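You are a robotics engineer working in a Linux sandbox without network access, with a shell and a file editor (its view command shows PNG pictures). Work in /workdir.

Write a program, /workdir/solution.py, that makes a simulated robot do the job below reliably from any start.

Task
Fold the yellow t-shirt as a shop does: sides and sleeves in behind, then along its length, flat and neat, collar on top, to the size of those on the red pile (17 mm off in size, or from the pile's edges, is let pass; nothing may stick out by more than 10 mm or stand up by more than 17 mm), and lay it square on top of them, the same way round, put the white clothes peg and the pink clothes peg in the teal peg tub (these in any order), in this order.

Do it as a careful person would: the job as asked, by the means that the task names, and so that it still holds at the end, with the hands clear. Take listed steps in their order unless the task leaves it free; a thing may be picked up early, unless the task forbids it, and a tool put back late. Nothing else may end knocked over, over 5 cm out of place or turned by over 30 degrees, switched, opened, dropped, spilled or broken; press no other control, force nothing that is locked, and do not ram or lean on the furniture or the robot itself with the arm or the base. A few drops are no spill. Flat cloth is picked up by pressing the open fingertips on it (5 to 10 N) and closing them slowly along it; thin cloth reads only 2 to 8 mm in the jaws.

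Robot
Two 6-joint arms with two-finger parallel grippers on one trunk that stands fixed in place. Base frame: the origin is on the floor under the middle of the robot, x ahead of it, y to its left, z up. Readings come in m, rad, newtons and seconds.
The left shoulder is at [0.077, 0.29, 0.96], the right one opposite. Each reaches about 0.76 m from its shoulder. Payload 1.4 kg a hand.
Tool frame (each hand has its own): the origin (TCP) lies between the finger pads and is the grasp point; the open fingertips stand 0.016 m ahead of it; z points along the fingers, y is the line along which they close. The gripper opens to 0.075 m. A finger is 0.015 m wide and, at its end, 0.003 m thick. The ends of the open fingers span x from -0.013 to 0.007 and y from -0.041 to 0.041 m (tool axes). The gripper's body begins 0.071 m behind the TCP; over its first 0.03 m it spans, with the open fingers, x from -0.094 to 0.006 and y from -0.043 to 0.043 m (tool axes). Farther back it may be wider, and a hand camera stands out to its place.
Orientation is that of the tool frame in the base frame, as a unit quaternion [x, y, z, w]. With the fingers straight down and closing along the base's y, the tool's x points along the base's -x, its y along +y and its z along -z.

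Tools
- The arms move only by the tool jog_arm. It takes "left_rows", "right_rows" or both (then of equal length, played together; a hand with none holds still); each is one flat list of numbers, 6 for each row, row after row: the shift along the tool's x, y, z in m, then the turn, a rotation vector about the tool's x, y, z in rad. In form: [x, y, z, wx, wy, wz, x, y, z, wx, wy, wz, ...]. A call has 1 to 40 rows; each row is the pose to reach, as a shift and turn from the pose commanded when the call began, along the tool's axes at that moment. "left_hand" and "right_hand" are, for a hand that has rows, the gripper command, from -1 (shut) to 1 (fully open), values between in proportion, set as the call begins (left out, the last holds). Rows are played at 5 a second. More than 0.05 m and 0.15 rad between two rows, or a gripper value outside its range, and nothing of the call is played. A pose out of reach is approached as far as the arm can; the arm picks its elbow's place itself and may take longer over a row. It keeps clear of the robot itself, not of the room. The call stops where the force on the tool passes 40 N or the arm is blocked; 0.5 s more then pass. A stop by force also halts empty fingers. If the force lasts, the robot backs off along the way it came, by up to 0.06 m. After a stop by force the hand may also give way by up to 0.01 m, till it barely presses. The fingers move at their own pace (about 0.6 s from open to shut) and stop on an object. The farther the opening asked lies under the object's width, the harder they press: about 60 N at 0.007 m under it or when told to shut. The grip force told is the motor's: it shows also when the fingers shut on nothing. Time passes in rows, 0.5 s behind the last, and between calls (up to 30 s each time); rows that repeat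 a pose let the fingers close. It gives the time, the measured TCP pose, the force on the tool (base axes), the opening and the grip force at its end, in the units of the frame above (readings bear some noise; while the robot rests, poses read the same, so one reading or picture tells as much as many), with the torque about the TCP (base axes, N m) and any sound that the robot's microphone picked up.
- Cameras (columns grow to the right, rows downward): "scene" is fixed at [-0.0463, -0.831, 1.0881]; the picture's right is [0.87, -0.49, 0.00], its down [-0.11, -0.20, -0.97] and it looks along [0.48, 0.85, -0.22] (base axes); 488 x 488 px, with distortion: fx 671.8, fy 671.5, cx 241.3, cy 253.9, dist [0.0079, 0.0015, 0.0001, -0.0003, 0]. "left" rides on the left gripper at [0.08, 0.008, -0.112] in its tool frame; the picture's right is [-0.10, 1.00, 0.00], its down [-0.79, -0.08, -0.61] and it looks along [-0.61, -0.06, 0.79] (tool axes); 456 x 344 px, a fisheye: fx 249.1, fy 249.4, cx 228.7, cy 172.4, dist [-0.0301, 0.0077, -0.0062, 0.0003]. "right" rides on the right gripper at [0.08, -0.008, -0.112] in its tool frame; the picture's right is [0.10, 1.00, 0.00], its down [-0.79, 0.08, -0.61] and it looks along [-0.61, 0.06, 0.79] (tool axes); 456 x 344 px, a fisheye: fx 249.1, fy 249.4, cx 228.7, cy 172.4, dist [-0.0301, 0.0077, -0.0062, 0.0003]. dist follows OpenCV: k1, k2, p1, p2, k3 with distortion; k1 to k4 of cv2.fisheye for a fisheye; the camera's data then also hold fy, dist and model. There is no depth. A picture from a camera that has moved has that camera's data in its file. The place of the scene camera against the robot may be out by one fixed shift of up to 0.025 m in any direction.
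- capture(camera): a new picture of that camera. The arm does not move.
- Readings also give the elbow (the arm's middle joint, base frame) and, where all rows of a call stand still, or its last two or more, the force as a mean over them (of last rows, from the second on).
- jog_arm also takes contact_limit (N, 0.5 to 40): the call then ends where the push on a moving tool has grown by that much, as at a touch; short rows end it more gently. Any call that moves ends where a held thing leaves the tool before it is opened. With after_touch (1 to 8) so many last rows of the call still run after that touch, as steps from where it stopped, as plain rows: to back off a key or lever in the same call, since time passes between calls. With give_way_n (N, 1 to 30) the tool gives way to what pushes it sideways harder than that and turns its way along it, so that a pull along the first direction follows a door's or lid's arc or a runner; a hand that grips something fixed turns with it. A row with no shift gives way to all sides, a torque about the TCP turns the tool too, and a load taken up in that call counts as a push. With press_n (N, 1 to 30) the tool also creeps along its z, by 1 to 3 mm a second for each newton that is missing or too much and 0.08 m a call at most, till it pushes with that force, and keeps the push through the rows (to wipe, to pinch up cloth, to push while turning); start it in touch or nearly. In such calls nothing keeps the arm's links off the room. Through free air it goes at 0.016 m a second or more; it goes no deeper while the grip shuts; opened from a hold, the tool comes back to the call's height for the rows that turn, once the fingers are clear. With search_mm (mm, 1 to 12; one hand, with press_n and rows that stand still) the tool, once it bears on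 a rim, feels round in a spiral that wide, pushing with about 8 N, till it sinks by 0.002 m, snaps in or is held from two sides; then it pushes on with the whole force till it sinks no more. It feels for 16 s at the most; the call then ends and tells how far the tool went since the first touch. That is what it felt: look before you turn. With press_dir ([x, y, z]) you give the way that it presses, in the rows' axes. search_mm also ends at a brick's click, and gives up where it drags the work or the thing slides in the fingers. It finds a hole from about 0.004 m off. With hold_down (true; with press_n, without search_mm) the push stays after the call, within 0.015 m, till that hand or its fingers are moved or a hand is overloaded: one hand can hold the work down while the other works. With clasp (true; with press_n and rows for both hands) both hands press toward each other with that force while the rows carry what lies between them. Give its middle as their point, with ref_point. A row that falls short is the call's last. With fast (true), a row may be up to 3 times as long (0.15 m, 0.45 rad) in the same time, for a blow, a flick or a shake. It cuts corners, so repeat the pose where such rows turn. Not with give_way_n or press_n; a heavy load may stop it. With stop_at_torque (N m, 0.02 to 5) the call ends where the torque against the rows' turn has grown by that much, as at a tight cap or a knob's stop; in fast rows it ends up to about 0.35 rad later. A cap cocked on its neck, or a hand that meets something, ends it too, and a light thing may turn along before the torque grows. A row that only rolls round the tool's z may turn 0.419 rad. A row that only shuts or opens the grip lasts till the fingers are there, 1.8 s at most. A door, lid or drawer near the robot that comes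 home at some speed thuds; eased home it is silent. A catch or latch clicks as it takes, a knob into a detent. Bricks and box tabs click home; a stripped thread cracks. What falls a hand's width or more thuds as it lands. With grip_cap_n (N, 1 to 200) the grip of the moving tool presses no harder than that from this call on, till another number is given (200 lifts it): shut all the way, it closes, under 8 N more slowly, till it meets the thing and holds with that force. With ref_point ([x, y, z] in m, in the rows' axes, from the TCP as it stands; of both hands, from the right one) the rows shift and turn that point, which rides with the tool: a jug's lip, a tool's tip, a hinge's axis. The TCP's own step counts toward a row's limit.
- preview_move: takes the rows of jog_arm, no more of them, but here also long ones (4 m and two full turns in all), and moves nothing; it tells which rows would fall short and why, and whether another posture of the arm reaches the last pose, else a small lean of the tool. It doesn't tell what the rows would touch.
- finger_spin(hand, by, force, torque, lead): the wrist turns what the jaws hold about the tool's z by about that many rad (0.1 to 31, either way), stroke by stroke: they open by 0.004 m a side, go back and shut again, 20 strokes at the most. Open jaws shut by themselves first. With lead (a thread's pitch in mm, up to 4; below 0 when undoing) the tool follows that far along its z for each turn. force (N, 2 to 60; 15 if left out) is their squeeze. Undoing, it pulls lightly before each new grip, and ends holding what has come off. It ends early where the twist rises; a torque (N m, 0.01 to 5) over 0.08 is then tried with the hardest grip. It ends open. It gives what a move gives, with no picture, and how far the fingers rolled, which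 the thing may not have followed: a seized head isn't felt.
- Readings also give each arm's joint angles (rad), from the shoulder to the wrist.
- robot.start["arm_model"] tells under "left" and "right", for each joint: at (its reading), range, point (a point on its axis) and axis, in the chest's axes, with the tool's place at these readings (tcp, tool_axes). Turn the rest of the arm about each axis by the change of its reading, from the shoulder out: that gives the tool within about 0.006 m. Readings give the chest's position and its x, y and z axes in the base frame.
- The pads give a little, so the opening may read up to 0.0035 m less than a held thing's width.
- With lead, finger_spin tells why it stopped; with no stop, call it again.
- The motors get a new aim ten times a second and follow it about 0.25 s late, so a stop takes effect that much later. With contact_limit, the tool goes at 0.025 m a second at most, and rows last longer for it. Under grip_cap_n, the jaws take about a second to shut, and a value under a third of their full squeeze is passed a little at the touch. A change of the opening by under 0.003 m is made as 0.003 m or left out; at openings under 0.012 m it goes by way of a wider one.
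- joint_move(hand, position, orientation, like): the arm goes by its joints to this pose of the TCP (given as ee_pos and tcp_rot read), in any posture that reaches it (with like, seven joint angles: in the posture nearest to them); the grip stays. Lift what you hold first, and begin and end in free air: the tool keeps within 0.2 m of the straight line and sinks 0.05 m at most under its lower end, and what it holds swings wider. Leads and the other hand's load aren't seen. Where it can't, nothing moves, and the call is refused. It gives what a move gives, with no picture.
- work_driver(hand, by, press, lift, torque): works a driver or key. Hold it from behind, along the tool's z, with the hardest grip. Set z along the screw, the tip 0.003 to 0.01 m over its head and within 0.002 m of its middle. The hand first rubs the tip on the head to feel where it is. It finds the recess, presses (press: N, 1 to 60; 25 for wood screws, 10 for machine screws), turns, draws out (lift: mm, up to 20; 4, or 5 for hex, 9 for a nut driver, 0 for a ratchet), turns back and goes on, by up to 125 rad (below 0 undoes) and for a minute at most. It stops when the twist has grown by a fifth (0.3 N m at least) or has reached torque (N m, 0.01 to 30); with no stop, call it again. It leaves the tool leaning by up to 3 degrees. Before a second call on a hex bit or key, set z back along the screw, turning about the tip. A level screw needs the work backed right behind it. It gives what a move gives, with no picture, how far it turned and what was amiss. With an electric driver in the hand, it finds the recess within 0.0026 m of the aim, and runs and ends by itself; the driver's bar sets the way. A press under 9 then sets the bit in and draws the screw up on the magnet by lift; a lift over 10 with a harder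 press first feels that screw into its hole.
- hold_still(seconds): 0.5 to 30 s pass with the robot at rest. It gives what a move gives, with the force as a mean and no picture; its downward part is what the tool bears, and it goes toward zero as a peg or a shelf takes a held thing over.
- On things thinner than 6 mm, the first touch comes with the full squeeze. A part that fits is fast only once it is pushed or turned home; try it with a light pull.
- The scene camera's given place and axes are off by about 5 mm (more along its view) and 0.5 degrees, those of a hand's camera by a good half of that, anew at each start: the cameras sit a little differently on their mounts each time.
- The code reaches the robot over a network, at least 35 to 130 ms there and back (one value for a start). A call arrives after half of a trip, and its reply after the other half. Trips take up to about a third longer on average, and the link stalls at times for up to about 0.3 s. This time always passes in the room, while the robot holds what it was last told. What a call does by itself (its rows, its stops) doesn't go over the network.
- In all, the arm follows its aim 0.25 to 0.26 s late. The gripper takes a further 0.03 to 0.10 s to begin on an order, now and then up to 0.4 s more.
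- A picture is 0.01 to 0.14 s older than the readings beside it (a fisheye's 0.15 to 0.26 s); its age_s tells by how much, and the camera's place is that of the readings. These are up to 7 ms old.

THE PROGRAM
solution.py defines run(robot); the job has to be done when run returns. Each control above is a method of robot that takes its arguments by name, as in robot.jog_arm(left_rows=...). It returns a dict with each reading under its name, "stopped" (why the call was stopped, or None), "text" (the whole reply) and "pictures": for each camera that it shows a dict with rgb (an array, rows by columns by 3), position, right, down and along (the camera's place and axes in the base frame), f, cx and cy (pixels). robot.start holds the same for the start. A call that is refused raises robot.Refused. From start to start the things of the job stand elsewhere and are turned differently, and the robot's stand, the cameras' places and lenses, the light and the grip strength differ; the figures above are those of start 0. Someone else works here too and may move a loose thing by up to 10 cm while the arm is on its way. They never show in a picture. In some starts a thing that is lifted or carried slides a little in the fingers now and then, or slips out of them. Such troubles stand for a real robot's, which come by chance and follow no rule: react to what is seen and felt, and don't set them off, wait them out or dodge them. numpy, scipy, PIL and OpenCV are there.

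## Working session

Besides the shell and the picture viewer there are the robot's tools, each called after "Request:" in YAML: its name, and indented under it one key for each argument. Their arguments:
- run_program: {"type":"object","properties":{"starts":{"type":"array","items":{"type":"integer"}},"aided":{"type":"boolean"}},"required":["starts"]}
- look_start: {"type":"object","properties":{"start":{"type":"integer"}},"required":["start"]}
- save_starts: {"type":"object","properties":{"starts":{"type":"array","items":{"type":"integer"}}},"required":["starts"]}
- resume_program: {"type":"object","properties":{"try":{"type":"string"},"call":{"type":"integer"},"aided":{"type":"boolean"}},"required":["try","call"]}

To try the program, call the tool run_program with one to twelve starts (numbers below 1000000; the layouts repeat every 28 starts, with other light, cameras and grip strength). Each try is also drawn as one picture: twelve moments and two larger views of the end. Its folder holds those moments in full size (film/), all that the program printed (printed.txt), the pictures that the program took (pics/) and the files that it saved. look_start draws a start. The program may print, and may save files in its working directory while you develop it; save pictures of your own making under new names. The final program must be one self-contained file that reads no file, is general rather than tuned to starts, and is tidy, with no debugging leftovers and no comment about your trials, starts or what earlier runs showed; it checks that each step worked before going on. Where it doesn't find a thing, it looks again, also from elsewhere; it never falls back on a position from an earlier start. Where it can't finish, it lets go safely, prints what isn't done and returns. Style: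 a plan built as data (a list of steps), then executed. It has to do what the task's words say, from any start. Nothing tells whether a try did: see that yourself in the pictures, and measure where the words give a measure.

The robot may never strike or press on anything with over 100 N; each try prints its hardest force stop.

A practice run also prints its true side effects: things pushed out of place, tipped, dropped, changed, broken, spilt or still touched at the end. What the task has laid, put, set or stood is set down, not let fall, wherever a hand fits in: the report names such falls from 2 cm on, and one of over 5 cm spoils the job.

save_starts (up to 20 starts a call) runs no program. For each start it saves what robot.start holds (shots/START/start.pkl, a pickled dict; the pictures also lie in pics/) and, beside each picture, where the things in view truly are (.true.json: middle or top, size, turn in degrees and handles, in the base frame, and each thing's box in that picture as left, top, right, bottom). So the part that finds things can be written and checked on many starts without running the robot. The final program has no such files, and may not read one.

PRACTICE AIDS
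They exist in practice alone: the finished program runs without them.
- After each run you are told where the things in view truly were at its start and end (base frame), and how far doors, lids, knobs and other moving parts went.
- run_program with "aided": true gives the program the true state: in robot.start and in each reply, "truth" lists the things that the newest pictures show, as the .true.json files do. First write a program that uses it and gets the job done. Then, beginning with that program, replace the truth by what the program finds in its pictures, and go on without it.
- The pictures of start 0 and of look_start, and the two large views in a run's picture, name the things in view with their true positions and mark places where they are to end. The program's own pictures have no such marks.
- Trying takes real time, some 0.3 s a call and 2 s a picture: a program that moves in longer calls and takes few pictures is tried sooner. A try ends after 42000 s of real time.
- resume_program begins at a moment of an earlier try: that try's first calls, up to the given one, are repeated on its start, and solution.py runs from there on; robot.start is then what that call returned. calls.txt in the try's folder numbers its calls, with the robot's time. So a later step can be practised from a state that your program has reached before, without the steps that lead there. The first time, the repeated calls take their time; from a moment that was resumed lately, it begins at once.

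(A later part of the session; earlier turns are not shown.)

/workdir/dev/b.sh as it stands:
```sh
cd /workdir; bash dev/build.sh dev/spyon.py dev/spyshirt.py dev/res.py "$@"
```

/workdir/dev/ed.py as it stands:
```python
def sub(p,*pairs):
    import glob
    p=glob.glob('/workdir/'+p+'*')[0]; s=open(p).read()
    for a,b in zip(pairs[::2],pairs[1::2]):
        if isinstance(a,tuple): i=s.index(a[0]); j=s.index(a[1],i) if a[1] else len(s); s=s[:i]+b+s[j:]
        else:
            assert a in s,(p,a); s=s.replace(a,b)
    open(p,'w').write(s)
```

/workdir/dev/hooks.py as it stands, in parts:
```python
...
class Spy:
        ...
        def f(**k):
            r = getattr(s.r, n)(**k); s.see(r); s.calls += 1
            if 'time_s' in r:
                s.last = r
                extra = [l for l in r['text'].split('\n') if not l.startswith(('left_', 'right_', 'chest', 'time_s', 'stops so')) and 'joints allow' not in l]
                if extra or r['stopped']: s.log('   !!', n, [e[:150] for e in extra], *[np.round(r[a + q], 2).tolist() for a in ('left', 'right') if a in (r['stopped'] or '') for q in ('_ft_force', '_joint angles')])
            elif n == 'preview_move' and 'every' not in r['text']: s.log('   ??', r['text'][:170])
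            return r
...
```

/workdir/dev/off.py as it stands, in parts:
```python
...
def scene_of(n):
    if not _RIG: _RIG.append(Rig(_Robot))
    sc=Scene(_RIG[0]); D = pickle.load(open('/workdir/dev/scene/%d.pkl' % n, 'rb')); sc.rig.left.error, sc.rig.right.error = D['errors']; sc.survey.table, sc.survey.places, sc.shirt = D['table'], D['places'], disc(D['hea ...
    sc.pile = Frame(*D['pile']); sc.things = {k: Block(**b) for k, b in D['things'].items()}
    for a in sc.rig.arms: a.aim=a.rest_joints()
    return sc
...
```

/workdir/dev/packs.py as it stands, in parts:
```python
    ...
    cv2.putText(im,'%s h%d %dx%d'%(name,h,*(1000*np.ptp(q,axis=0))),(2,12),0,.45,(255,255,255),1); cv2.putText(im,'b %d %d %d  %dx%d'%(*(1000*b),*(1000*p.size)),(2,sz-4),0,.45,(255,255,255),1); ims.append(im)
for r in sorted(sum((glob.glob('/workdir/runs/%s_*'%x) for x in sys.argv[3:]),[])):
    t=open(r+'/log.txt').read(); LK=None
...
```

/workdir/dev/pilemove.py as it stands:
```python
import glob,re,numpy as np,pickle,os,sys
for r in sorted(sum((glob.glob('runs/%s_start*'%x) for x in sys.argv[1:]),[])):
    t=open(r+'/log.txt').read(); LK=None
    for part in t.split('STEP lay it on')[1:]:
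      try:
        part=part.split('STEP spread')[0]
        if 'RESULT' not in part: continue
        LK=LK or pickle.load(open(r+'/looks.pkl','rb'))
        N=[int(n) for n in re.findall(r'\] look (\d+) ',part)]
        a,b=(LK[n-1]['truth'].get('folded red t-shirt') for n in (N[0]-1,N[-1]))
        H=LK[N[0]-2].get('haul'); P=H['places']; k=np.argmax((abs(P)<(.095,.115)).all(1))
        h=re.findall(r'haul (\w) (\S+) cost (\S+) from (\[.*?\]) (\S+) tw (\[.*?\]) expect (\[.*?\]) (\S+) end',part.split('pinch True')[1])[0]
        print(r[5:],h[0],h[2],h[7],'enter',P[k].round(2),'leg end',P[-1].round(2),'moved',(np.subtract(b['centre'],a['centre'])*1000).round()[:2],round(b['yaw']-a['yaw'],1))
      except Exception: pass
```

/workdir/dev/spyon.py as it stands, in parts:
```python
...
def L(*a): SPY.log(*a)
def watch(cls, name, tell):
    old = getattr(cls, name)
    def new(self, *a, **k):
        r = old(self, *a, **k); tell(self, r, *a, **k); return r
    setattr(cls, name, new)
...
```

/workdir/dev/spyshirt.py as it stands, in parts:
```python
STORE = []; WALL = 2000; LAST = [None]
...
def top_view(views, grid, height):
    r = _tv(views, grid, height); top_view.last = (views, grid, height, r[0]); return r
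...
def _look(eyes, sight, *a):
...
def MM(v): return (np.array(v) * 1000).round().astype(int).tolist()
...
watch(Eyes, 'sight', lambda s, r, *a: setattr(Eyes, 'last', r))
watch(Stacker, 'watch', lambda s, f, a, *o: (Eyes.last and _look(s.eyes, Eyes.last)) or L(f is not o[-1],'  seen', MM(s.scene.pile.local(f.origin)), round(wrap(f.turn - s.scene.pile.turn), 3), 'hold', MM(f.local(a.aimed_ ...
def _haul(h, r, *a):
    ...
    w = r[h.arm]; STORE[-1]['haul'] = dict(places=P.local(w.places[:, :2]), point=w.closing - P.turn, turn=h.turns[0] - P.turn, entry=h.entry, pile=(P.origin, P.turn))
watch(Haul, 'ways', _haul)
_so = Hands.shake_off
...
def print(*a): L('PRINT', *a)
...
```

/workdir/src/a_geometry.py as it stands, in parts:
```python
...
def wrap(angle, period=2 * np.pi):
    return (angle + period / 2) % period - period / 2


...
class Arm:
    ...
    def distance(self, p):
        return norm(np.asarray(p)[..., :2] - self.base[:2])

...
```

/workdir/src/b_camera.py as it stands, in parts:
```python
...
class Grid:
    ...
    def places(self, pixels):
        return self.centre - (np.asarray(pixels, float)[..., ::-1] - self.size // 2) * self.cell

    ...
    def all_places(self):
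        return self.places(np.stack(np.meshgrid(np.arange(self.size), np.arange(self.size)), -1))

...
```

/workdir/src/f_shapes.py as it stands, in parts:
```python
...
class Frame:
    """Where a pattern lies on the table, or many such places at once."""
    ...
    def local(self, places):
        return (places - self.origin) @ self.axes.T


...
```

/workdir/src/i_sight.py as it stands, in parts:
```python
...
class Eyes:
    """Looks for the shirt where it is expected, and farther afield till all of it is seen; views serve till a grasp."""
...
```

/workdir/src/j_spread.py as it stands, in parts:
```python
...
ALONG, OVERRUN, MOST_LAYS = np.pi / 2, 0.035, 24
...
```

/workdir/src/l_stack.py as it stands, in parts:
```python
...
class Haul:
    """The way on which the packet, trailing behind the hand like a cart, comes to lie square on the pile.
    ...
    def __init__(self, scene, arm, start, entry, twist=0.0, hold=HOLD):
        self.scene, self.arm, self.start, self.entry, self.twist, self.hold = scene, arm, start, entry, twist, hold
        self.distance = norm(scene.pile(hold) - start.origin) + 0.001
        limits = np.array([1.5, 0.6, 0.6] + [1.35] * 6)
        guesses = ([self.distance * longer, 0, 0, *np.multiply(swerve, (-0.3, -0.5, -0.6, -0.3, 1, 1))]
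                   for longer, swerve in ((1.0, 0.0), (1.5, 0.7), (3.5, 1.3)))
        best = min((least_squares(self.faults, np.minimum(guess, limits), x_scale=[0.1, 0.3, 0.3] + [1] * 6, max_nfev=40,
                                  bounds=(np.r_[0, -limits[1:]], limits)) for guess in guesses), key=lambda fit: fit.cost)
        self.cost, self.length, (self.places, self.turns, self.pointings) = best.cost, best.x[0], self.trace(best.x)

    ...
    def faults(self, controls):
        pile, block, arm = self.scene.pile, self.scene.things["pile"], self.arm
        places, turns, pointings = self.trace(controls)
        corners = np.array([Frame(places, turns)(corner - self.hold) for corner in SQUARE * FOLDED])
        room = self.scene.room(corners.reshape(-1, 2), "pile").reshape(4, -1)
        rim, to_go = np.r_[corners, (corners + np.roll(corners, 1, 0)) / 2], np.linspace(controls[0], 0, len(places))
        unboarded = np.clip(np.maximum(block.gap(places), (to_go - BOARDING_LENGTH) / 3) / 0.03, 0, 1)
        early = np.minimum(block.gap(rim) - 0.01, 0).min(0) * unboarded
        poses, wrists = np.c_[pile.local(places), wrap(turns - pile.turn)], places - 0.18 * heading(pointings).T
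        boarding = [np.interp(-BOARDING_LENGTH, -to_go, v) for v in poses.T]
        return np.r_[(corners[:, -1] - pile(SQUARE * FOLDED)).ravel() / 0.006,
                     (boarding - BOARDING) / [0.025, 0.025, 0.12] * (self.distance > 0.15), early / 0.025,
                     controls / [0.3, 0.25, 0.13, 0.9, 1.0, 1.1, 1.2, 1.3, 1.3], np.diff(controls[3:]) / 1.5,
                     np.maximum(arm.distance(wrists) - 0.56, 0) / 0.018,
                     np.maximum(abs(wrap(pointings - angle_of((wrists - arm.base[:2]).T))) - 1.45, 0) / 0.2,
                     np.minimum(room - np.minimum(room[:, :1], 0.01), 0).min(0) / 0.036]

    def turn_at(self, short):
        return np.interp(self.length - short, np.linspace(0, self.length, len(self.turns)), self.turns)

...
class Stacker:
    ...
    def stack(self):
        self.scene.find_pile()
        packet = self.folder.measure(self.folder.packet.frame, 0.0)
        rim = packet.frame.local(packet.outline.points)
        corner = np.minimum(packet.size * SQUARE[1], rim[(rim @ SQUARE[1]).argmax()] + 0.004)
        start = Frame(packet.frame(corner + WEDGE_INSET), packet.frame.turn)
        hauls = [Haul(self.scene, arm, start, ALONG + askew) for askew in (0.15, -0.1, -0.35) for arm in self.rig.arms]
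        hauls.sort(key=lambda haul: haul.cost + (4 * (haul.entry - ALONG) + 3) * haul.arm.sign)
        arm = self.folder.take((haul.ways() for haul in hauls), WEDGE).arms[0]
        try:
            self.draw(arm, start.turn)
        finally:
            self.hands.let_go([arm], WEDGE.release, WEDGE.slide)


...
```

```bash
cd /workdir && sed "s/'\/workdir\/runs\/%s_\*'%x/'\/workdir\/runs\/%s*'%x/" dev/packs.py > /tmp/packs.py && cp /tmp/packs.py dev/packs.py && python3 dev/packs.py 260 6 052_start198 052_start208 054_start226 054_start213 054_start220 054_start219; python3 dev/pilemove.py 050 052 053 054
```

```text
050_start176 r 7.9 0.363 enter [-0.08  0.11] leg end [0.03 0.04] moved [0. 0.] 0.0
050_start177 r 9.6 0.307 enter [-0.08  0.11] leg end [0.05 0.02] moved [0. 0.] 0.0
050_start185 r 4.8 0.194 enter [-0.09  0.09] leg end [0.01 0.02] moved [0. 0.] 0.0
050_start189 r 3.6 0.257 enter [-0.08  0.11] leg end [0.03 0.03] moved [0. 0.] 0.0
050_start190 r 12.5 0.458 enter [-0.09  0.08] leg end [0.06 0.04] moved [ -6. -13.] -8.0
052_start198 l 22.9 0.453 enter [-0.09  0.06] leg end [0.05 0.04] moved [0. 0.] 0.0
052_start199 r 5.5 0.184 enter [-0.08  0.11] leg end [0.02 0.01] moved [0. 0.] 0.0
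052_start200 r 12.6 0.36 enter [-0.09  0.11] leg end [0.05 0.02] moved [-1.  0.] 0.0
052_start200 r 12.6 0.365 enter [-0.09  0.11] leg end [0.06 0.02] moved [0. 0.] 0.0
052_start202 r 23.4 0.494 enter [-0.09  0.05] leg end [0.05 0.03] moved [-18.  -9.] -16.0
052_start202 r 25.6 0.518 enter [-0.09  0.06] leg end [0.06 0.03] moved [-2. -2.] -3.0
052_start203 r 17.9 0.397 enter [-0.09  0.11] leg end [0.06 0.02] moved [0. 0.] 0.0
052_start207 r 5.4 0.189 enter [-0.08  0.08] leg end [0.02 0.01] moved [0. 0.] 0.0
052_start208 l 12.9 0.335 enter [-0.08  0.1 ] leg end [0.03 0.03] moved [0. 0.] 0.0
052_start210 r 3.7 0.178 enter [-0.08  0.1 ] leg end [0.01 0.02] moved [0. 0.] 0.0
054_start212 r 22.3 0.301 enter [-0.09  0.01] leg end [-0.01  0.  ] moved [0. 0.] 0.0
054_start213 r 4.0 0.188 enter [-0.09  0.09] leg end [0.01 0.02] moved [0. 0.] 0.0
054_start215 r 4.1 0.241 enter [-0.09  0.11] leg end [0.01 0.03] moved [0. 0.] 0.0
054_start215 r 4.7 0.296 enter [-0.07  0.11] leg end [0.02 0.04] moved [0. 0.] 0.0
054_start216 r 4.2 0.239 enter [-0.08  0.11] leg end [0.03 0.03] moved [ 0. -1.] 0.0
054_start217 r 4.3 0.24 enter [-0.08  0.11] leg end [0.03 0.02] moved [ 0. -1.] 0.0
054_start219 r 6.8 0.226 enter [-0.08  0.11] leg end [0.03 0.01] moved [0. 0.] 0.0
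054_start220 r 20.0 0.463 enter [-0.08  0.06] leg end [0.07 0.03] moved [0. 0.] 0.0
054_start220 r 19.3 0.45 enter [-0.09  0.06] leg end [0.07 0.02] moved [0. 0.] -1.0
054_start226 l 11.3 -0.093 enter [-0.07  0.11] leg end [-0.02 -0.03] moved [0. 0.] 0.0
```

View /workdir/pics/tmp.png

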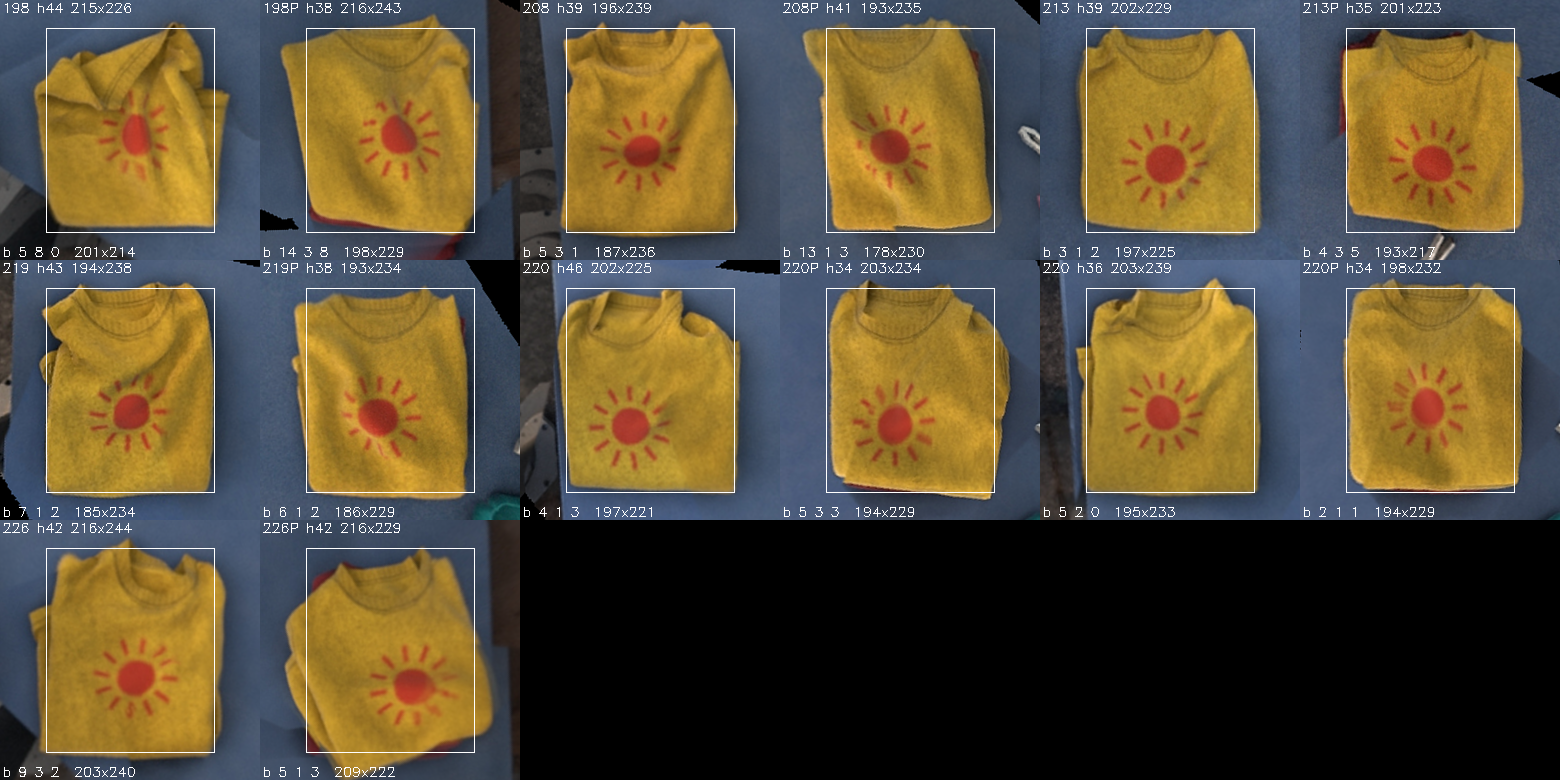

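```bash
cd /workdir && python3 - <<'E'
exec(open('dev/ed.py').read())
sub('src/l',"np.diff(controls[3:]) / 1.5,\n                     np.maximum(arm.distance(wrists) - 0.56, 0) / 0.018,","np.diff(controls[3:]) / 1.5,\n                     np.maximum(controls[3:5], 0) / 0.3, np.maximum(arm.distance(wrists) - 0.565, 0) / 0.02,",
"- 1.45, 0) / 0.2,","- 1.5, 0) / 0.2,")
E
python3 dev/path.py; grep -n "JOINT_LOW\b.*=\|JOINT_HIGH.*=\|^SHOULDER\|^TIP" src/a_geometry.py; grep -n "def room" -A8 src/g_scene.py
```

```text
2.4 [('l', -0.35, 17.1, 2.0)]
226 l -0.35 L0.69 [[-0.18, 0.09, 1.34, -0.59], [-0.08, 0.11, 0.93, -0.39], [0.0, 0.05, 0.54, -0.35], [0.07, -0.0, 0.35, -0.28], [0.08, -0.08, 0.0, -0.12]]
3.2 [('l', -0.35, 23.4, 1.6)]
229 l -0.35 L0.68 [[-0.18, 0.05, 1.34, -0.51], [-0.08, 0.1, 1.09, -0.46], [0.01, 0.05, 0.66, -0.44], [0.07, -0.0, 0.35, -0.36], [0.08, -0.08, -0.01, -0.15]]
2.8 [('l', -0.35, 40.6, 1.7)]
239 l -0.35 L0.91 [[-0.1, 0.22, 1.45, -0.59], [-0.03, 0.12, 0.65, -0.14], [0.02, 0.04, 0.36, -0.03], [0.09, -0.01, 0.35, -0.03], [0.08, -0.08, -0.0, -0.01]]
2.0 [('l', -0.35, 44.6, 1.8)]
214 l -0.35 L0.54 [[-0.07, -0.12, 0.78, -0.6], [-0.03, 0.0, 1.04, -0.57], [0.04, 0.05, 0.98, -0.56], [0.1, -0.0, 0.49, -0.45], [0.07, -0.08, 0.01, -0.19]]
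2.3 [('r', -0.35, 7.9, 1.4)]
213 r -0.35 L0.42 [[-0.23, 0.1, 0.37, -0.02], [-0.11, 0.1, 0.54, -0.28], [-0.02, 0.05, 0.37, -0.34], [0.05, -0.0, 0.2, -0.27], [0.07, -0.08, 0.0, -0.11]]
2.5 [('r', -0.1, 14.5, 1.2)]
220 r -0.10 L0.82 [[-0.17, 0.07, 1.25, -0.59], [-0.05, 0.1, 1.01, -0.28], [0.05, 0.07, 0.75, -0.2], [0.09, -0.0, 0.41, -0.16], [0.08, -0.08, 0.0, -0.07]]
2.4 [('l', -0.35, 28.0, 1.7)]
212 l -0.35 L0.74 [[-0.22, 0.16, 1.1, -0.57], [-0.1, 0.13, 0.61, -0.48], [-0.03, 0.05, 0.22, -0.46], [0.02, -0.02, -0.04, -0.37], [0.07, -0.08, -0.02, -0.15]]
1.9 [('r', 0.15, 7.1, 2.2)]
219 r 0.15 L0.73 [[-0.19, 0.13, 1.07, -0.51], [-0.06, 0.12, 0.79, -0.23], [0.02, 0.07, 0.57, -0.16], [0.07, 0.0, 0.31, -0.13], [0.08, -0.08, 0.0, -0.05]]
99:SHOULDER, UPPER_ARM, FOREARM, FOREARM_BEND, WRIST = 0.02, 0.264, 0.2522, -0.2401, 0.074
100:TIP_AHEAD = 0.016
101:TIP = np.array([0.044, 0.0, 0.1663 + TIP_AHEAD])
102:JOINT_LOW = np.array([-2.4, -1.0, 0.45, -1.49, -1.45, -2.0])
103:JOINT_HIGH = np.array([2.4, 2.0, 2.95, 1.49, 1.45, 2.0])
113:    def room(self, places, *but):
114-        """How far these places are from the table's edges, the robot and the things."""
115-        return np.minimum(self.survey.margin(places), self.gap(places, *but))
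116-
117-    def spots(self, step, turns):
118-        """Frames all over the table."""
119-        places = Grid((0.45, 0.1), 0.65, step).all_places().reshape(-1, 2)
120-        places = places[self.on_table(places)]
121-        return Frame(np.repeat(places, len(turns), 0), np.tile(turns, len(places)))
```

View /workdir/pics/tmp.png

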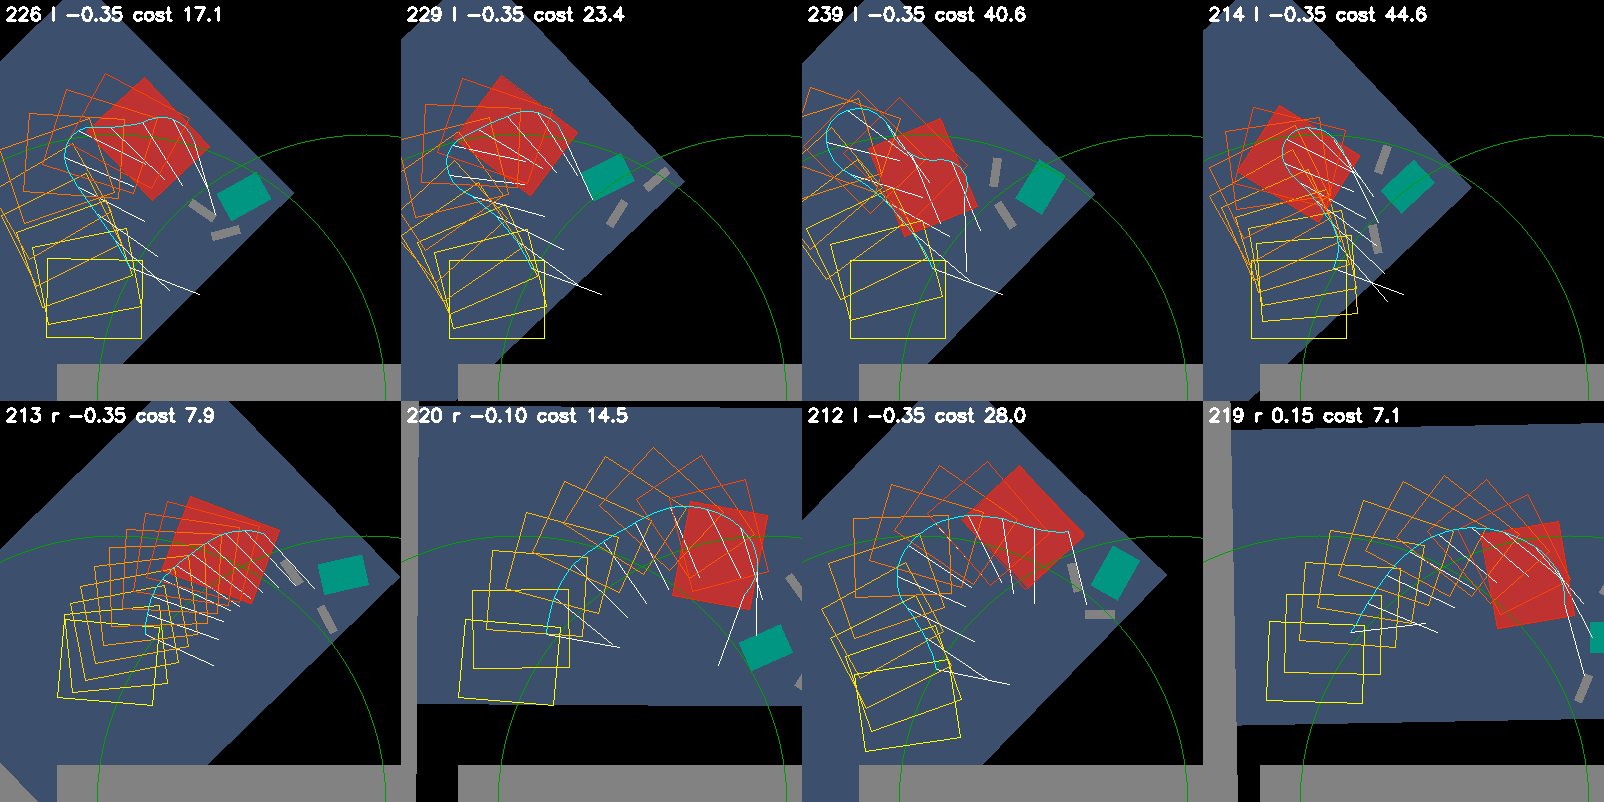

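```bash
cd /workdir && cat > /tmp/ms.py <<'E'
__name__='x'
exec(open('/workdir/dev/path.py').read())
rng=np.random.default_rng(0)
for n,o,t,ai in ((214,(.32,.33),0,0),(239,(.32,.33),0,0),(229,(.32,.33),0,0),(226,(.32,.33),0,0),(212,(.31,.31),.15,0),(212,(.31,.31),.15,1),(220,(.41,.3),6.2,1)):
    sc=scene_of(n); f=Frame(o,t); st=Frame(f(.066,-.063),t); h=Haul(sc,sc.rig.arms[ai],st,ALONG-.35); limits = np.array([1.5, 0.6, 0.6] + [1.35] * 6); R={}
    for _ in range(25):
        r=least_squares(h.faults,np.r_[rng.uniform(.5,1.1),-.5,-.1,rng.uniform(-1.2,.3,3),rng.uniform(-1.2,1.3),rng.uniform(0,1.3,2)],x_scale=[0.1, 0.3, 0.3] + [1] * 6,max_nfev=60,bounds=(np.r_[0,-limits[1:]],limits)); R.setdefault(round(r.cost),[]).append(r)
    print(n,ai,round(h.cost,1))
    for k in sorted(R)[:2]:
        r=R[k][0]; print('  ',k,len(R[k]),r.x.round(2).tolist(),[round((p**2).sum()/2,1).item() for p in np.split(r.fun,np.cumsum([8,3,37,9,5,2,37,37]))])
E
python3 /tmp/ms.py
```

```text
214 0 44.6
   42 9 [0.54, -0.6, -0.51, -0.93, -0.74, 0.93, 1.35, 1.35, 0.58] [0.1, 12.3, 10.8, 14.8, 0.8, 0.0, 0.0, 2.8, 0.0]
   45 2 [0.54, -0.6, -0.56, -1.28, -0.59, 1.35, 1.35, 0.08, 0.03] [0.1, 18.2, 5.9, 16.2, 1.3, 0.0, 0.0, 2.8, 0.0]
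239 0 40.6
   40 5 [0.91, -0.6, -0.06, -1.35, 0.44, -1.33, -0.42, 1.35, 1.35] [0.1, 2.8, 12.3, 10.7, 2.3, 1.1, 8.8, 2.1, 0.0]
   41 4 [0.91, -0.6, -0.04, -1.35, 0.35, -1.29, -0.4, 1.35, 1.35] [0.2, 2.9, 12.5, 10.5, 2.1, 0.7, 9.6, 2.1, 0.0]
229 0 23.4
   22 18 [0.72, -0.57, -0.39, -1.1, 0.31, -0.99, 1.35, 1.35, 1.35] [0.1, 2.0, 0.0, 12.9, 2.0, 0.5, 1.9, 2.4, 0.0]
   25 2 [0.69, -0.55, -0.53, 0.08, -0.63, -0.33, 1.35, 1.35, 1.35] [0.2, 5.3, 0.0, 15.4, 0.8, 0.0, 1.2, 2.6, 0.0]
226 0 17.6
   18 20 [0.7, -0.6, -0.35, -1.03, 0.11, -0.76, 1.0, 1.35, 1.35] [0.0, 2.0, 0.0, 11.5, 1.2, 0.1, 0.5, 2.4, 0.0]
   33 5 [0.91, -0.56, -0.22, 0.97, -1.0, -0.08, -0.73, 1.35, 1.35] [0.3, 3.9, 0.3, 10.8, 2.1, 5.3, 8.0, 2.2, 0.0]
212 0 28.0
   28 25 [0.74, -0.57, -0.46, 0.3, -0.21, -0.26, 0.02, 1.19, 0.9] [1.1, 0.5, 0.0, 12.7, 0.4, 0.5, 7.1, 5.6, 0.0]
212 1 34.2
   34 25 [0.61, -0.52, -0.53, -1.35, 0.49, 0.09, 0.21, 0.97, 0.43] [1.4, 8.7, 0.3, 14.3, 1.0, 1.3, 7.1, 0.0, 0.0]
220 1 15.0
   15 25 [0.81, -0.58, -0.22, -1.2, -0.48, -0.15, 0.38, 0.26, 0.78] [0.0, 5.0, 0.3, 9.0, 0.3, 0.0, 0.4, 0.0, 0.0]
```

```bash
cd /workdir && python3 - <<'E'
exec(open('dev/ed.py').read())
sub('src/l',"[1.5, 0.6, 0.6] + [1.35] * 6","[1.5, 0.6, 0.6] + [1.35] * 4 + [1.65] * 2","early / 0.025","early / 0.02",
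("        guesses = ([self.distance * longer","        self.cost, self.length"),"""        guesses = ([self.distance] + [0] * 8, [self.distance + 0.3, -0.5, -0.2, -0.5, -0.5, -0.4, 0.7, 1, 1],
                   [self.distance + 0.65, -0.5, -0.1, -1, 0, -1.2, -0.5, 1.5, 1.5])
        best = min((least_squares(self.faults, guess, x_scale=[0.1, 0.3, 0.3] + [1] * 6, max_nfev=40,
                                  bounds=(np.r_[0, -limits[1:]], limits)) for guess in guesses), key=lambda fit: fit.cost)
""")
E
sed -i 's/+ \[1.35\] \* 6)/+ [1.35] * 4+[1.65]*2)/' /tmp/ms.py; python3 /tmp/ms.py;  python3 dev/path.py
```

```text
214 0 16.8
   17 10 [0.95, -0.49, -0.01, -0.97, -0.04, -0.58, -0.76, 1.65, 1.65] [0.0, 1.6, 0.1, 9.4, 1.6, 0.0, 1.9, 2.3, 0.0]
   18 4 [0.75, -0.6, -0.28, -0.62, 0.12, -1.21, 1.35, 1.65, 1.65] [0.1, 1.1, 1.2, 11.5, 2.0, 0.1, 0.0, 2.3, 0.0]
239 0 15.3
   15 22 [0.93, -0.6, -0.16, -0.85, -0.16, -0.51, -0.63, 1.4, 1.65] [0.0, 0.5, 1.1, 10.5, 1.1, 0.0, 0.1, 2.0, 0.0]
   77 2 [0.53, -0.6, -0.6, -1.15, -1.35, 1.27, 0.68, 1.0, 0.41] [0.6, 35.7, 18.0, 18.0, 1.7, 0.0, 0.0, 2.9, 0.0]
229 0 13.1
   13 6 [0.89, -0.52, -0.2, -0.61, -0.13, -0.42, -0.37, 1.64, 1.65] [0.0, 0.1, 0.0, 9.6, 1.0, 0.0, 0.0, 2.3, 0.0]
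   16 19 [0.77, -0.6, -0.29, -0.8, 0.15, -0.84, 0.72, 1.65, 1.65] [0.0, 0.3, 0.0, 11.2, 1.2, 0.1, 0.8, 2.2, 0.0]
226 0 12.3
   12 25 [0.85, -0.52, -0.19, -0.71, -0.12, -0.42, -0.38, 1.37, 1.65] [0.0, 0.1, 0.0, 9.1, 0.8, 0.0, 0.0, 2.3, 0.0]
212 0 28.0
   28 25 [0.74, -0.57, -0.46, 0.3, -0.21, -0.26, 0.02, 1.19, 0.9] [1.1, 0.5, 0.0, 12.7, 0.4, 0.5, 7.1, 5.6, 0.0]
212 1 34.4
   34 24 [0.61, -0.52, -0.53, -1.35, 0.49, 0.09, 0.21, 0.96, 0.43] [1.4, 8.7, 0.5, 14.3, 1.0, 1.3, 7.1, 0.0, 0.0]
   67 1 [0.67, -0.6, -0.59, 1.35, -1.19, 1.25, -0.35, 0.98, 0.69] [5.8, 6.6, 1.0, 18.6, 3.7, 10.1, 21.5, 0.0, 0.0]
220 1 15.1
   15 24 [0.81, -0.58, -0.22, -1.19, -0.47, -0.18, 0.4, 0.25, 0.78] [0.0, 4.9, 0.4, 9.0, 0.3, 0.0, 0.5, 0.0, 0.0]
   16 1 [0.8, -0.6, -0.23, -1.21, -0.43, -0.2, 0.32, 0.68, 0.22] [0.1, 5.1, 0.5, 9.2, 0.3, 0.0, 0.4, 0.0, 0.0]
2.2 [('l', -0.35, 12.0, 1.7)]
226 l -0.35 L0.85 [[-0.19, 0.18, 1.24, -0.52], [-0.07, 0.13, 0.71, -0.25], [0.0, 0.06, 0.45, -0.19], [0.06, 0.0, 0.27, -0.15], [0.08, -0.08, 0.0, -0.06]]
1.8 [('l', -0.35, 13.1, 1.7)]
229 l -0.35 L0.89 [[-0.19, 0.18, 1.23, -0.51], [-0.07, 0.13, 0.69, -0.26], [0.0, 0.06, 0.42, -0.2], [0.06, -0.0, 0.24, -0.16], [0.07, -0.08, 0.0, -0.07]]
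2.4 [('l', -0.35, 15.3, 1.7)]
239 l -0.35 L0.93 [[-0.18, 0.18, 1.43, -0.58], [-0.06, 0.13, 0.78, -0.24], [0.01, 0.06, 0.5, -0.16], [0.07, 0.0, 0.31, -0.13], [0.08, -0.08, 0.0, -0.05]]
1.9 [('l', -0.35, 16.8, 1.2)]
214 l -0.35 L0.95 [[-0.14, 0.22, 1.19, -0.48], [-0.05, 0.13, 0.59, -0.1], [0.02, 0.06, 0.4, -0.01], [0.07, -0.0, 0.31, -0.01], [0.08, -0.08, 0.0, -0.0]]
1.8 [('r', -0.35, 8.2, 1.4)]
213 r -0.35 L0.42 [[-0.23, 0.1, 0.37, -0.02], [-0.11, 0.1, 0.54, -0.29], [-0.02, 0.05, 0.37, -0.34], [0.05, -0.0, 0.2, -0.27], [0.07, -0.08, 0.0, -0.11]]
2.3 [('r', -0.1, 14.7, 1.2)]
220 r -0.10 L0.82 [[-0.17, 0.07, 1.26, -0.59], [-0.05, 0.1, 1.01, -0.28], [0.04, 0.07, 0.74, -0.2], [0.09, -0.0, 0.41, -0.16], [0.08, -0.08, 0.0, -0.07]]
1.7 [('l', -0.35, 28.0, 1.7)]
212 l -0.35 L0.74 [[-0.22, 0.16, 1.1, -0.57], [-0.1, 0.13, 0.61, -0.48], [-0.03, 0.05, 0.22, -0.46], [0.02, -0.02, -0.04, -0.37], [0.07, -0.08, -0.02, -0.15]]
1.6 [('r', 0.15, 7.1, 2.2)]
219 r 0.15 L0.73 [[-0.19, 0.13, 1.07, -0.51], [-0.06, 0.12, 0.79, -0.23], [0.02, 0.07, 0.57, -0.16], [0.07, 0.0, 0.31, -0.13], [0.08, -0.08, 0.0, -0.05]]
```

View /workdir/pics/tmp.png

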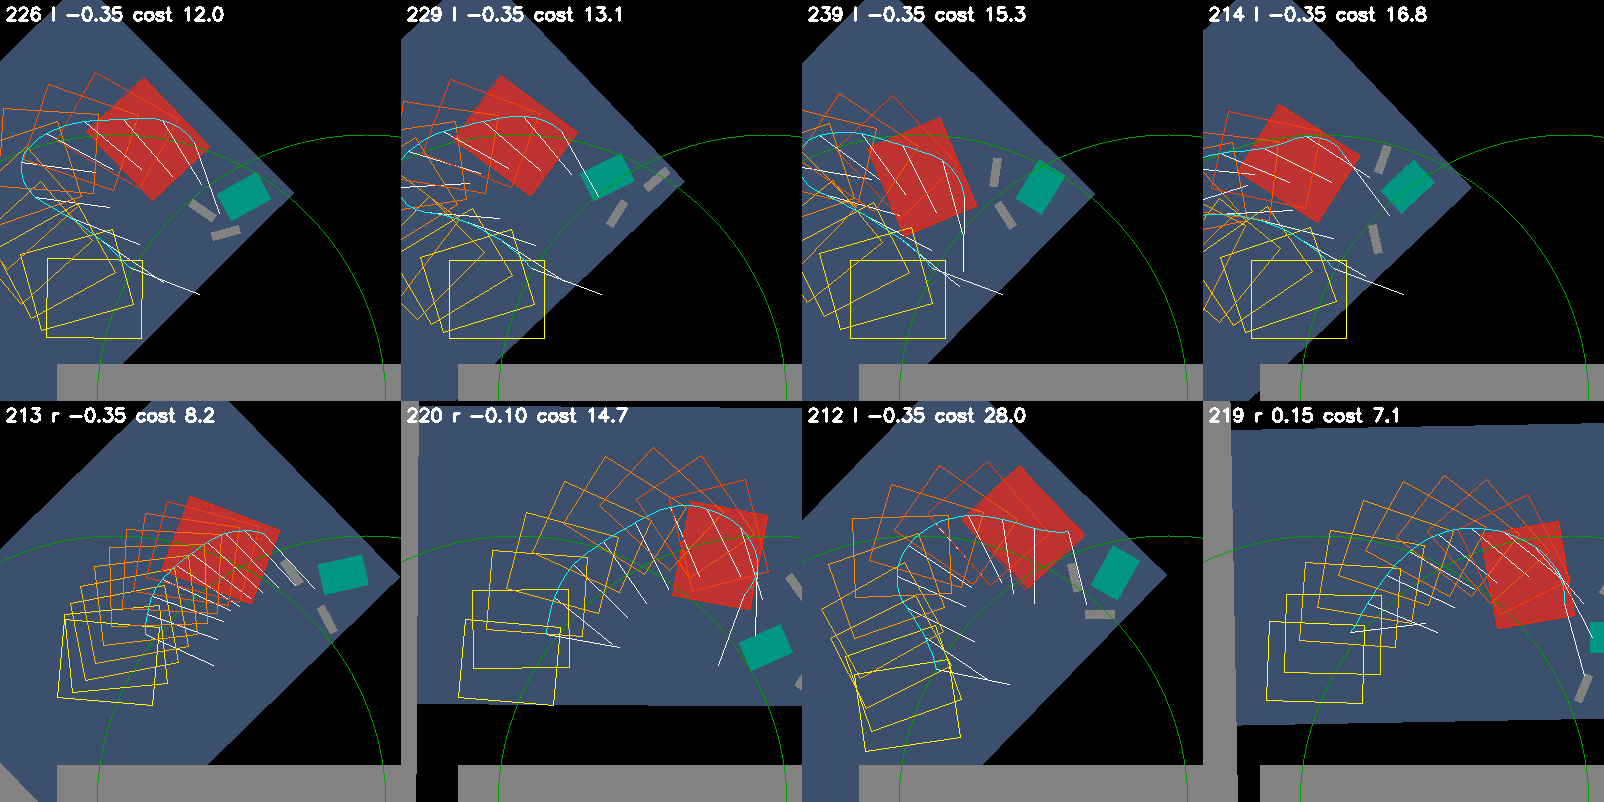

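```bash
cd /workdir && python3 - <<'E'
exec(open('dev/ed.py').read())
sub('src/l',"np.maximum(controls[3:5], 0) / 0.3, np.maximum(arm","np.maximum(controls[3:5], 0) / 0.3, np.maximum(controls[7:] - 1.3, 0) / 0.12,\n                     np.maximum(arm",
"(4 * (haul.entry - ALONG) + 3)","(4 * (haul.entry - ALONG) + 5)")
sub('dev/spyshirt',("watch(Stacker, 'watch'","watch(Haul, 'ways'"),'''def _tail(s, r, a, tail, w):
    if Eyes.last: _look(s.eyes, Eyes.last)
    c = tail.local(Eyes.last.outline.grid.all_places()[Eyes.last.outline.mask > 0]); m = c[np.argsort(-c[:, 0])[:int(TAIL_AREA / .0015**2)]].mean(0)
    L(r is not None, '  seen', MM(m - (w.behind, 0)), 'area %.3f' % (len(c) * .0015**2), 'cam', MM(tail.local(top_view.last[0][0].position[:2])), 'hand', MM(s.scene.pile.local(tail.origin)))
watch(Stacker, 'tail_place', _tail)
def _haul(h, r, short=0, *a):
    P = h.scene.pile; L('  haul', h.arm.side[0], round(h.entry - ALONG, 2), 'cost %.1f' % h.cost, 'from', MM(P.local(h.places[0])), round(wrap(h.turns[0] - P.turn), 2), 'tw', (h.pointings - h.turns - h.entry)[[0, 12, 28]].round(2), 'expect', MM([h.length]), round(wrap(h.turn_at(short) - P.turn), 3), 'end', MM(P.local(h.places[-1])), round(wrap(h.turns[-1] - P.turn), 3))
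    w = r[h.arm]; STORE[-1]['haul'] = dict(places=P.local(w.places[:, :2]), point=w.closing - P.turn, turn=h.turns[0] - P.turn, entry=h.entry, pile=(P.origin, P.turn))
''')
E
python3 dev/path.py | cut -c1-200; cat dev/dry.py | head -70; cat dev/chain.py
```

```text
1.9 [('l', -0.35, 15.0, 1.8)]
226 l -0.35 L0.87 [[-0.18, 0.19, 1.21, -0.53], [-0.07, 0.13, 0.66, -0.23], [0.0, 0.06, 0.42, -0.15], [0.06, -0.0, 0.26, -0.12], [0.08, -0.08, 0.0, -0.05]]
1.8 [('l', -0.35, 19.5, 2.0)]
229 l -0.35 L0.71 [[-0.18, 0.08, 1.3, -0.59], [-0.08, 0.11, 0.95, -0.42], [-0.0, 0.05, 0.53, -0.37], [0.07, -0.0, 0.33, -0.3], [0.08, -0.08, 0.0, -0.12]]
2.4 [('l', -0.35, 19.8, 1.7)]
239 l -0.35 L0.93 [[-0.17, 0.19, 1.42, -0.58], [-0.06, 0.13, 0.77, -0.22], [0.02, 0.06, 0.5, -0.14], [0.07, 0.0, 0.32, -0.11], [0.08, -0.08, 0.0, -0.05]]
2.0 [('l', -0.35, 24.7, 1.2)]
214 l -0.35 L0.70 [[-0.15, 0.09, 1.37, -0.5], [-0.05, 0.11, 1.01, -0.32], [0.02, 0.04, 0.59, -0.27], [0.09, -0.01, 0.4, -0.22], [0.08, -0.08, -0.0, -0.09]]
2.0 [('r', -0.35, 8.2, 1.4)]
213 r -0.35 L0.42 [[-0.23, 0.1, 0.37, -0.02], [-0.11, 0.1, 0.54, -0.29], [-0.02, 0.05, 0.37, -0.34], [0.05, -0.0, 0.2, -0.27], [0.07, -0.08, 0.0, -0.11]]
2.2 [('r', -0.1, 14.7, 1.2)]
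220 r -0.10 L0.82 [[-0.17, 0.07, 1.26, -0.59], [-0.05, 0.1, 1.01, -0.28], [0.04, 0.07, 0.74, -0.2], [0.09, -0.0, 0.41, -0.16], [0.08, -0.08, 0.0, -0.07]]
1.7 [('l', -0.35, 28.0, 1.7)]
212 l -0.35 L0.74 [[-0.22, 0.16, 1.1, -0.57], [-0.1, 0.13, 0.61, -0.48], [-0.03, 0.05, 0.22, -0.46], [0.02, -0.02, -0.04, -0.37], [0.07, -0.08, -0.02, -0.15]]
1.6 [('r', 0.15, 7.1, 2.2)]
219 r 0.15 L0.73 [[-0.19, 0.13, 1.07, -0.51], [-0.06, 0.12, 0.79, -0.23], [0.02, 0.07, 0.57, -0.16], [0.07, 0.0, 0.31, -0.13], [0.08, -0.08, 0.0, -0.05]]
# whole solution.py (with hooks) against a fake robot with ideal cloth: python3 dev/dry.py layout [tail]
import os,sys,pickle
N=int(sys.argv[1]); os.makedirs('/tmp/dry_start%d'%N,exist_ok=True); os.chdir('/tmp/dry_start%d'%N)
exec(open('/workdir/solution.py').read())
class R:
  def capture(camera): return dict(pictures={camera:dict(rgb=np.zeros((4,4,3)))})
  start=pickle.load(open('/workdir/shots/0/start.pkl','rb')); Refused=KeyError
def keep_scene(sc): pass
def play(s,tracks,jaws=None,push=0.,settle=0):
    for a,t in tracks.items(): a.aim=a.read=a.command=np.array(t[-1]); a.in_step=True; a.width=.0065; s.commands(a,t,np.broadcast_to(push,len(t)))
    return True
Rig.grip=lambda s,j,*a: [setattr(x,'width',0) for x in j]
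Rig.play=play; Rig.allows=lambda s,t: True
HALF=[(0,0),(.159,0),(.159,.258),*CUFF,(.21,.343),(.173,.373),SHOULDER_END]+HALF_COLLAR; FULL=np.array(HALF+mirrored(HALF)); W={}
def explore(sc):
    load_scene(sc,N); W.update(P=cv2.convexHull(np.float32(disc(sc.shirt.mean(0),.1)))[:,0],up=None,sc=sc); [sc.things.pop(p,0) for p in PEGS]
    for a in sc.rig.arms: a.aim=a.rest_joints()
    SPY.truth={'yellow t-shirt':dict(own_corners=[[0,0,0]]*2+[[.4,.2,0]]*2,neck=[0,0,0],corners=[[0,0,0]]*4,centre=[0,0,0],top_z=.75),'folded red t-shirt':dict(centre=[0,0,0],yaw=0)}
Scene.explore=explore
def clear_away(s,*n): pass
Pegs.strays=lambda s,x: []; Inspector.thickness=lambda s: .035
Pegs.clear_away=Pegs.put_in_tub=clear_away; Scene.find_pile=lambda s: None
def snap(rig,arm):
    v=View(arm,None); g=Grid((.5,.2),.6,.001); im=np.zeros((g.size,g.size,3),np.uint8); im[:]=(70,90,125); cv2.fillPoly(im,[g.pixels(W['P']).round().astype(np.int32)],(180,140,30))
    if W['up'] is not None: cv2.circle(im,tuple(g.pixels(W['up']).astype(int)),25,(170,50,30),-1)
    v.rgb=g.sample(im,v.ground(np.stack(np.meshgrid(np.arange(456),np.arange(344)),-1),W.get('h',.005))); v.rgb[300:,170:290]=60; return v
Rig.snap=snap
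watch(Lay,'ways',lambda s,r,g,f,*a: W.update(lay=s,f=f))
def laid(hands,r,course,*a):
    f,lay,w=W['f'],W['lay'],course.ways; n=NOTE[0]; RECT=np.array([(-.094,-.115),(.094,-.115),(.094,.115),(-.094,.115)]); mid=np.mean([x.places[-1,:2] for x in w],0)
    if n in('any','end'): W.update(P=f(lay.rim.widened(.01)))
    elif n=='ends':
        g=Frame((0,0),f.turn+np.pi-.9); g=Frame(f(0,.5)-g(.159,0),g.turn); W.update(P=g(FULL[1:-4]))
    elif n=='side': W.update(P=f(FULL.clip(-1,[.15,1])),up=f(0,.283))
    elif n=='first_side': W.update(P=f(FULL.clip(-1,[.097,1])),up=None)
    elif n=='second_side': pass
    elif n=='second_sleeve': W.update(P=f(FULL.clip([-.09,-1],[.097,1])))
    else:
        g=Frame(mid+.075*f.up,f.turn+np.pi) if n=='its_length' else W['sc'].pile if n=='the_pile' else Frame(Frame(mid,w[0].closing[-1]-np.pi)(-.082,.015),w[0].closing[-1]-np.pi)
        W.update(P=g(RECT),up=g(0,-.04),h=.015+.042*(n=='the_pile'))
watch(Hands,'set_down',laid)
PK=np.array([(-.094,-.113),(.094,-.113),(.094,.089),*np.subtract(HALF_COLLAR+mirrored(HALF_COLLAR),(0,.324)),(-.094,.089)])
watch(Haul,'ways',lambda h,r,*a: a and W.update(P=h.expected(PK),up=h.expected(0,-.04),h=.055))
run(R); builtins.print(''.join(l[:170] for l in open('log.txt').readlines()[-int((sys.argv+[4])[2]):]))
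# chain.py RUN: compact story of each start
import sys,glob,re
AB={'the_shirt':'','end':'e','ends':'E','hem':'h','side':'s','middle':'m','first_side':'F','second_sleeve':'2','second_side':'1','its_length':'L','the_pile':''}
for r in sorted(glob.glob('/workdir/runs/%s_*'%sys.argv[1])):
    o=''
    for l in open(r+'/log.txt'):
        if m:=re.search(r'\] look (\d+) (\S+)',l): o+=AB.get(m[2],m[2])
        elif m:=re.search(r'share (\S+)',l): o+=' <%s> '%m[1]
        elif m:=re.search(r'PRINT (.*)',l): o+='(%s) '%' '.join(m[1].split()[-2:])
        elif 'pinch False' in l: o+='x'
        elif 'MOVED' in l: o+='[MOVED]'
        elif 'CLING' in l: o+='[CLING]'
        elif '!!' in l: o+='!'
        elif 'CRASH' in l: o+=l
    print(r.split('start')[1],o,l.split()[0])
```

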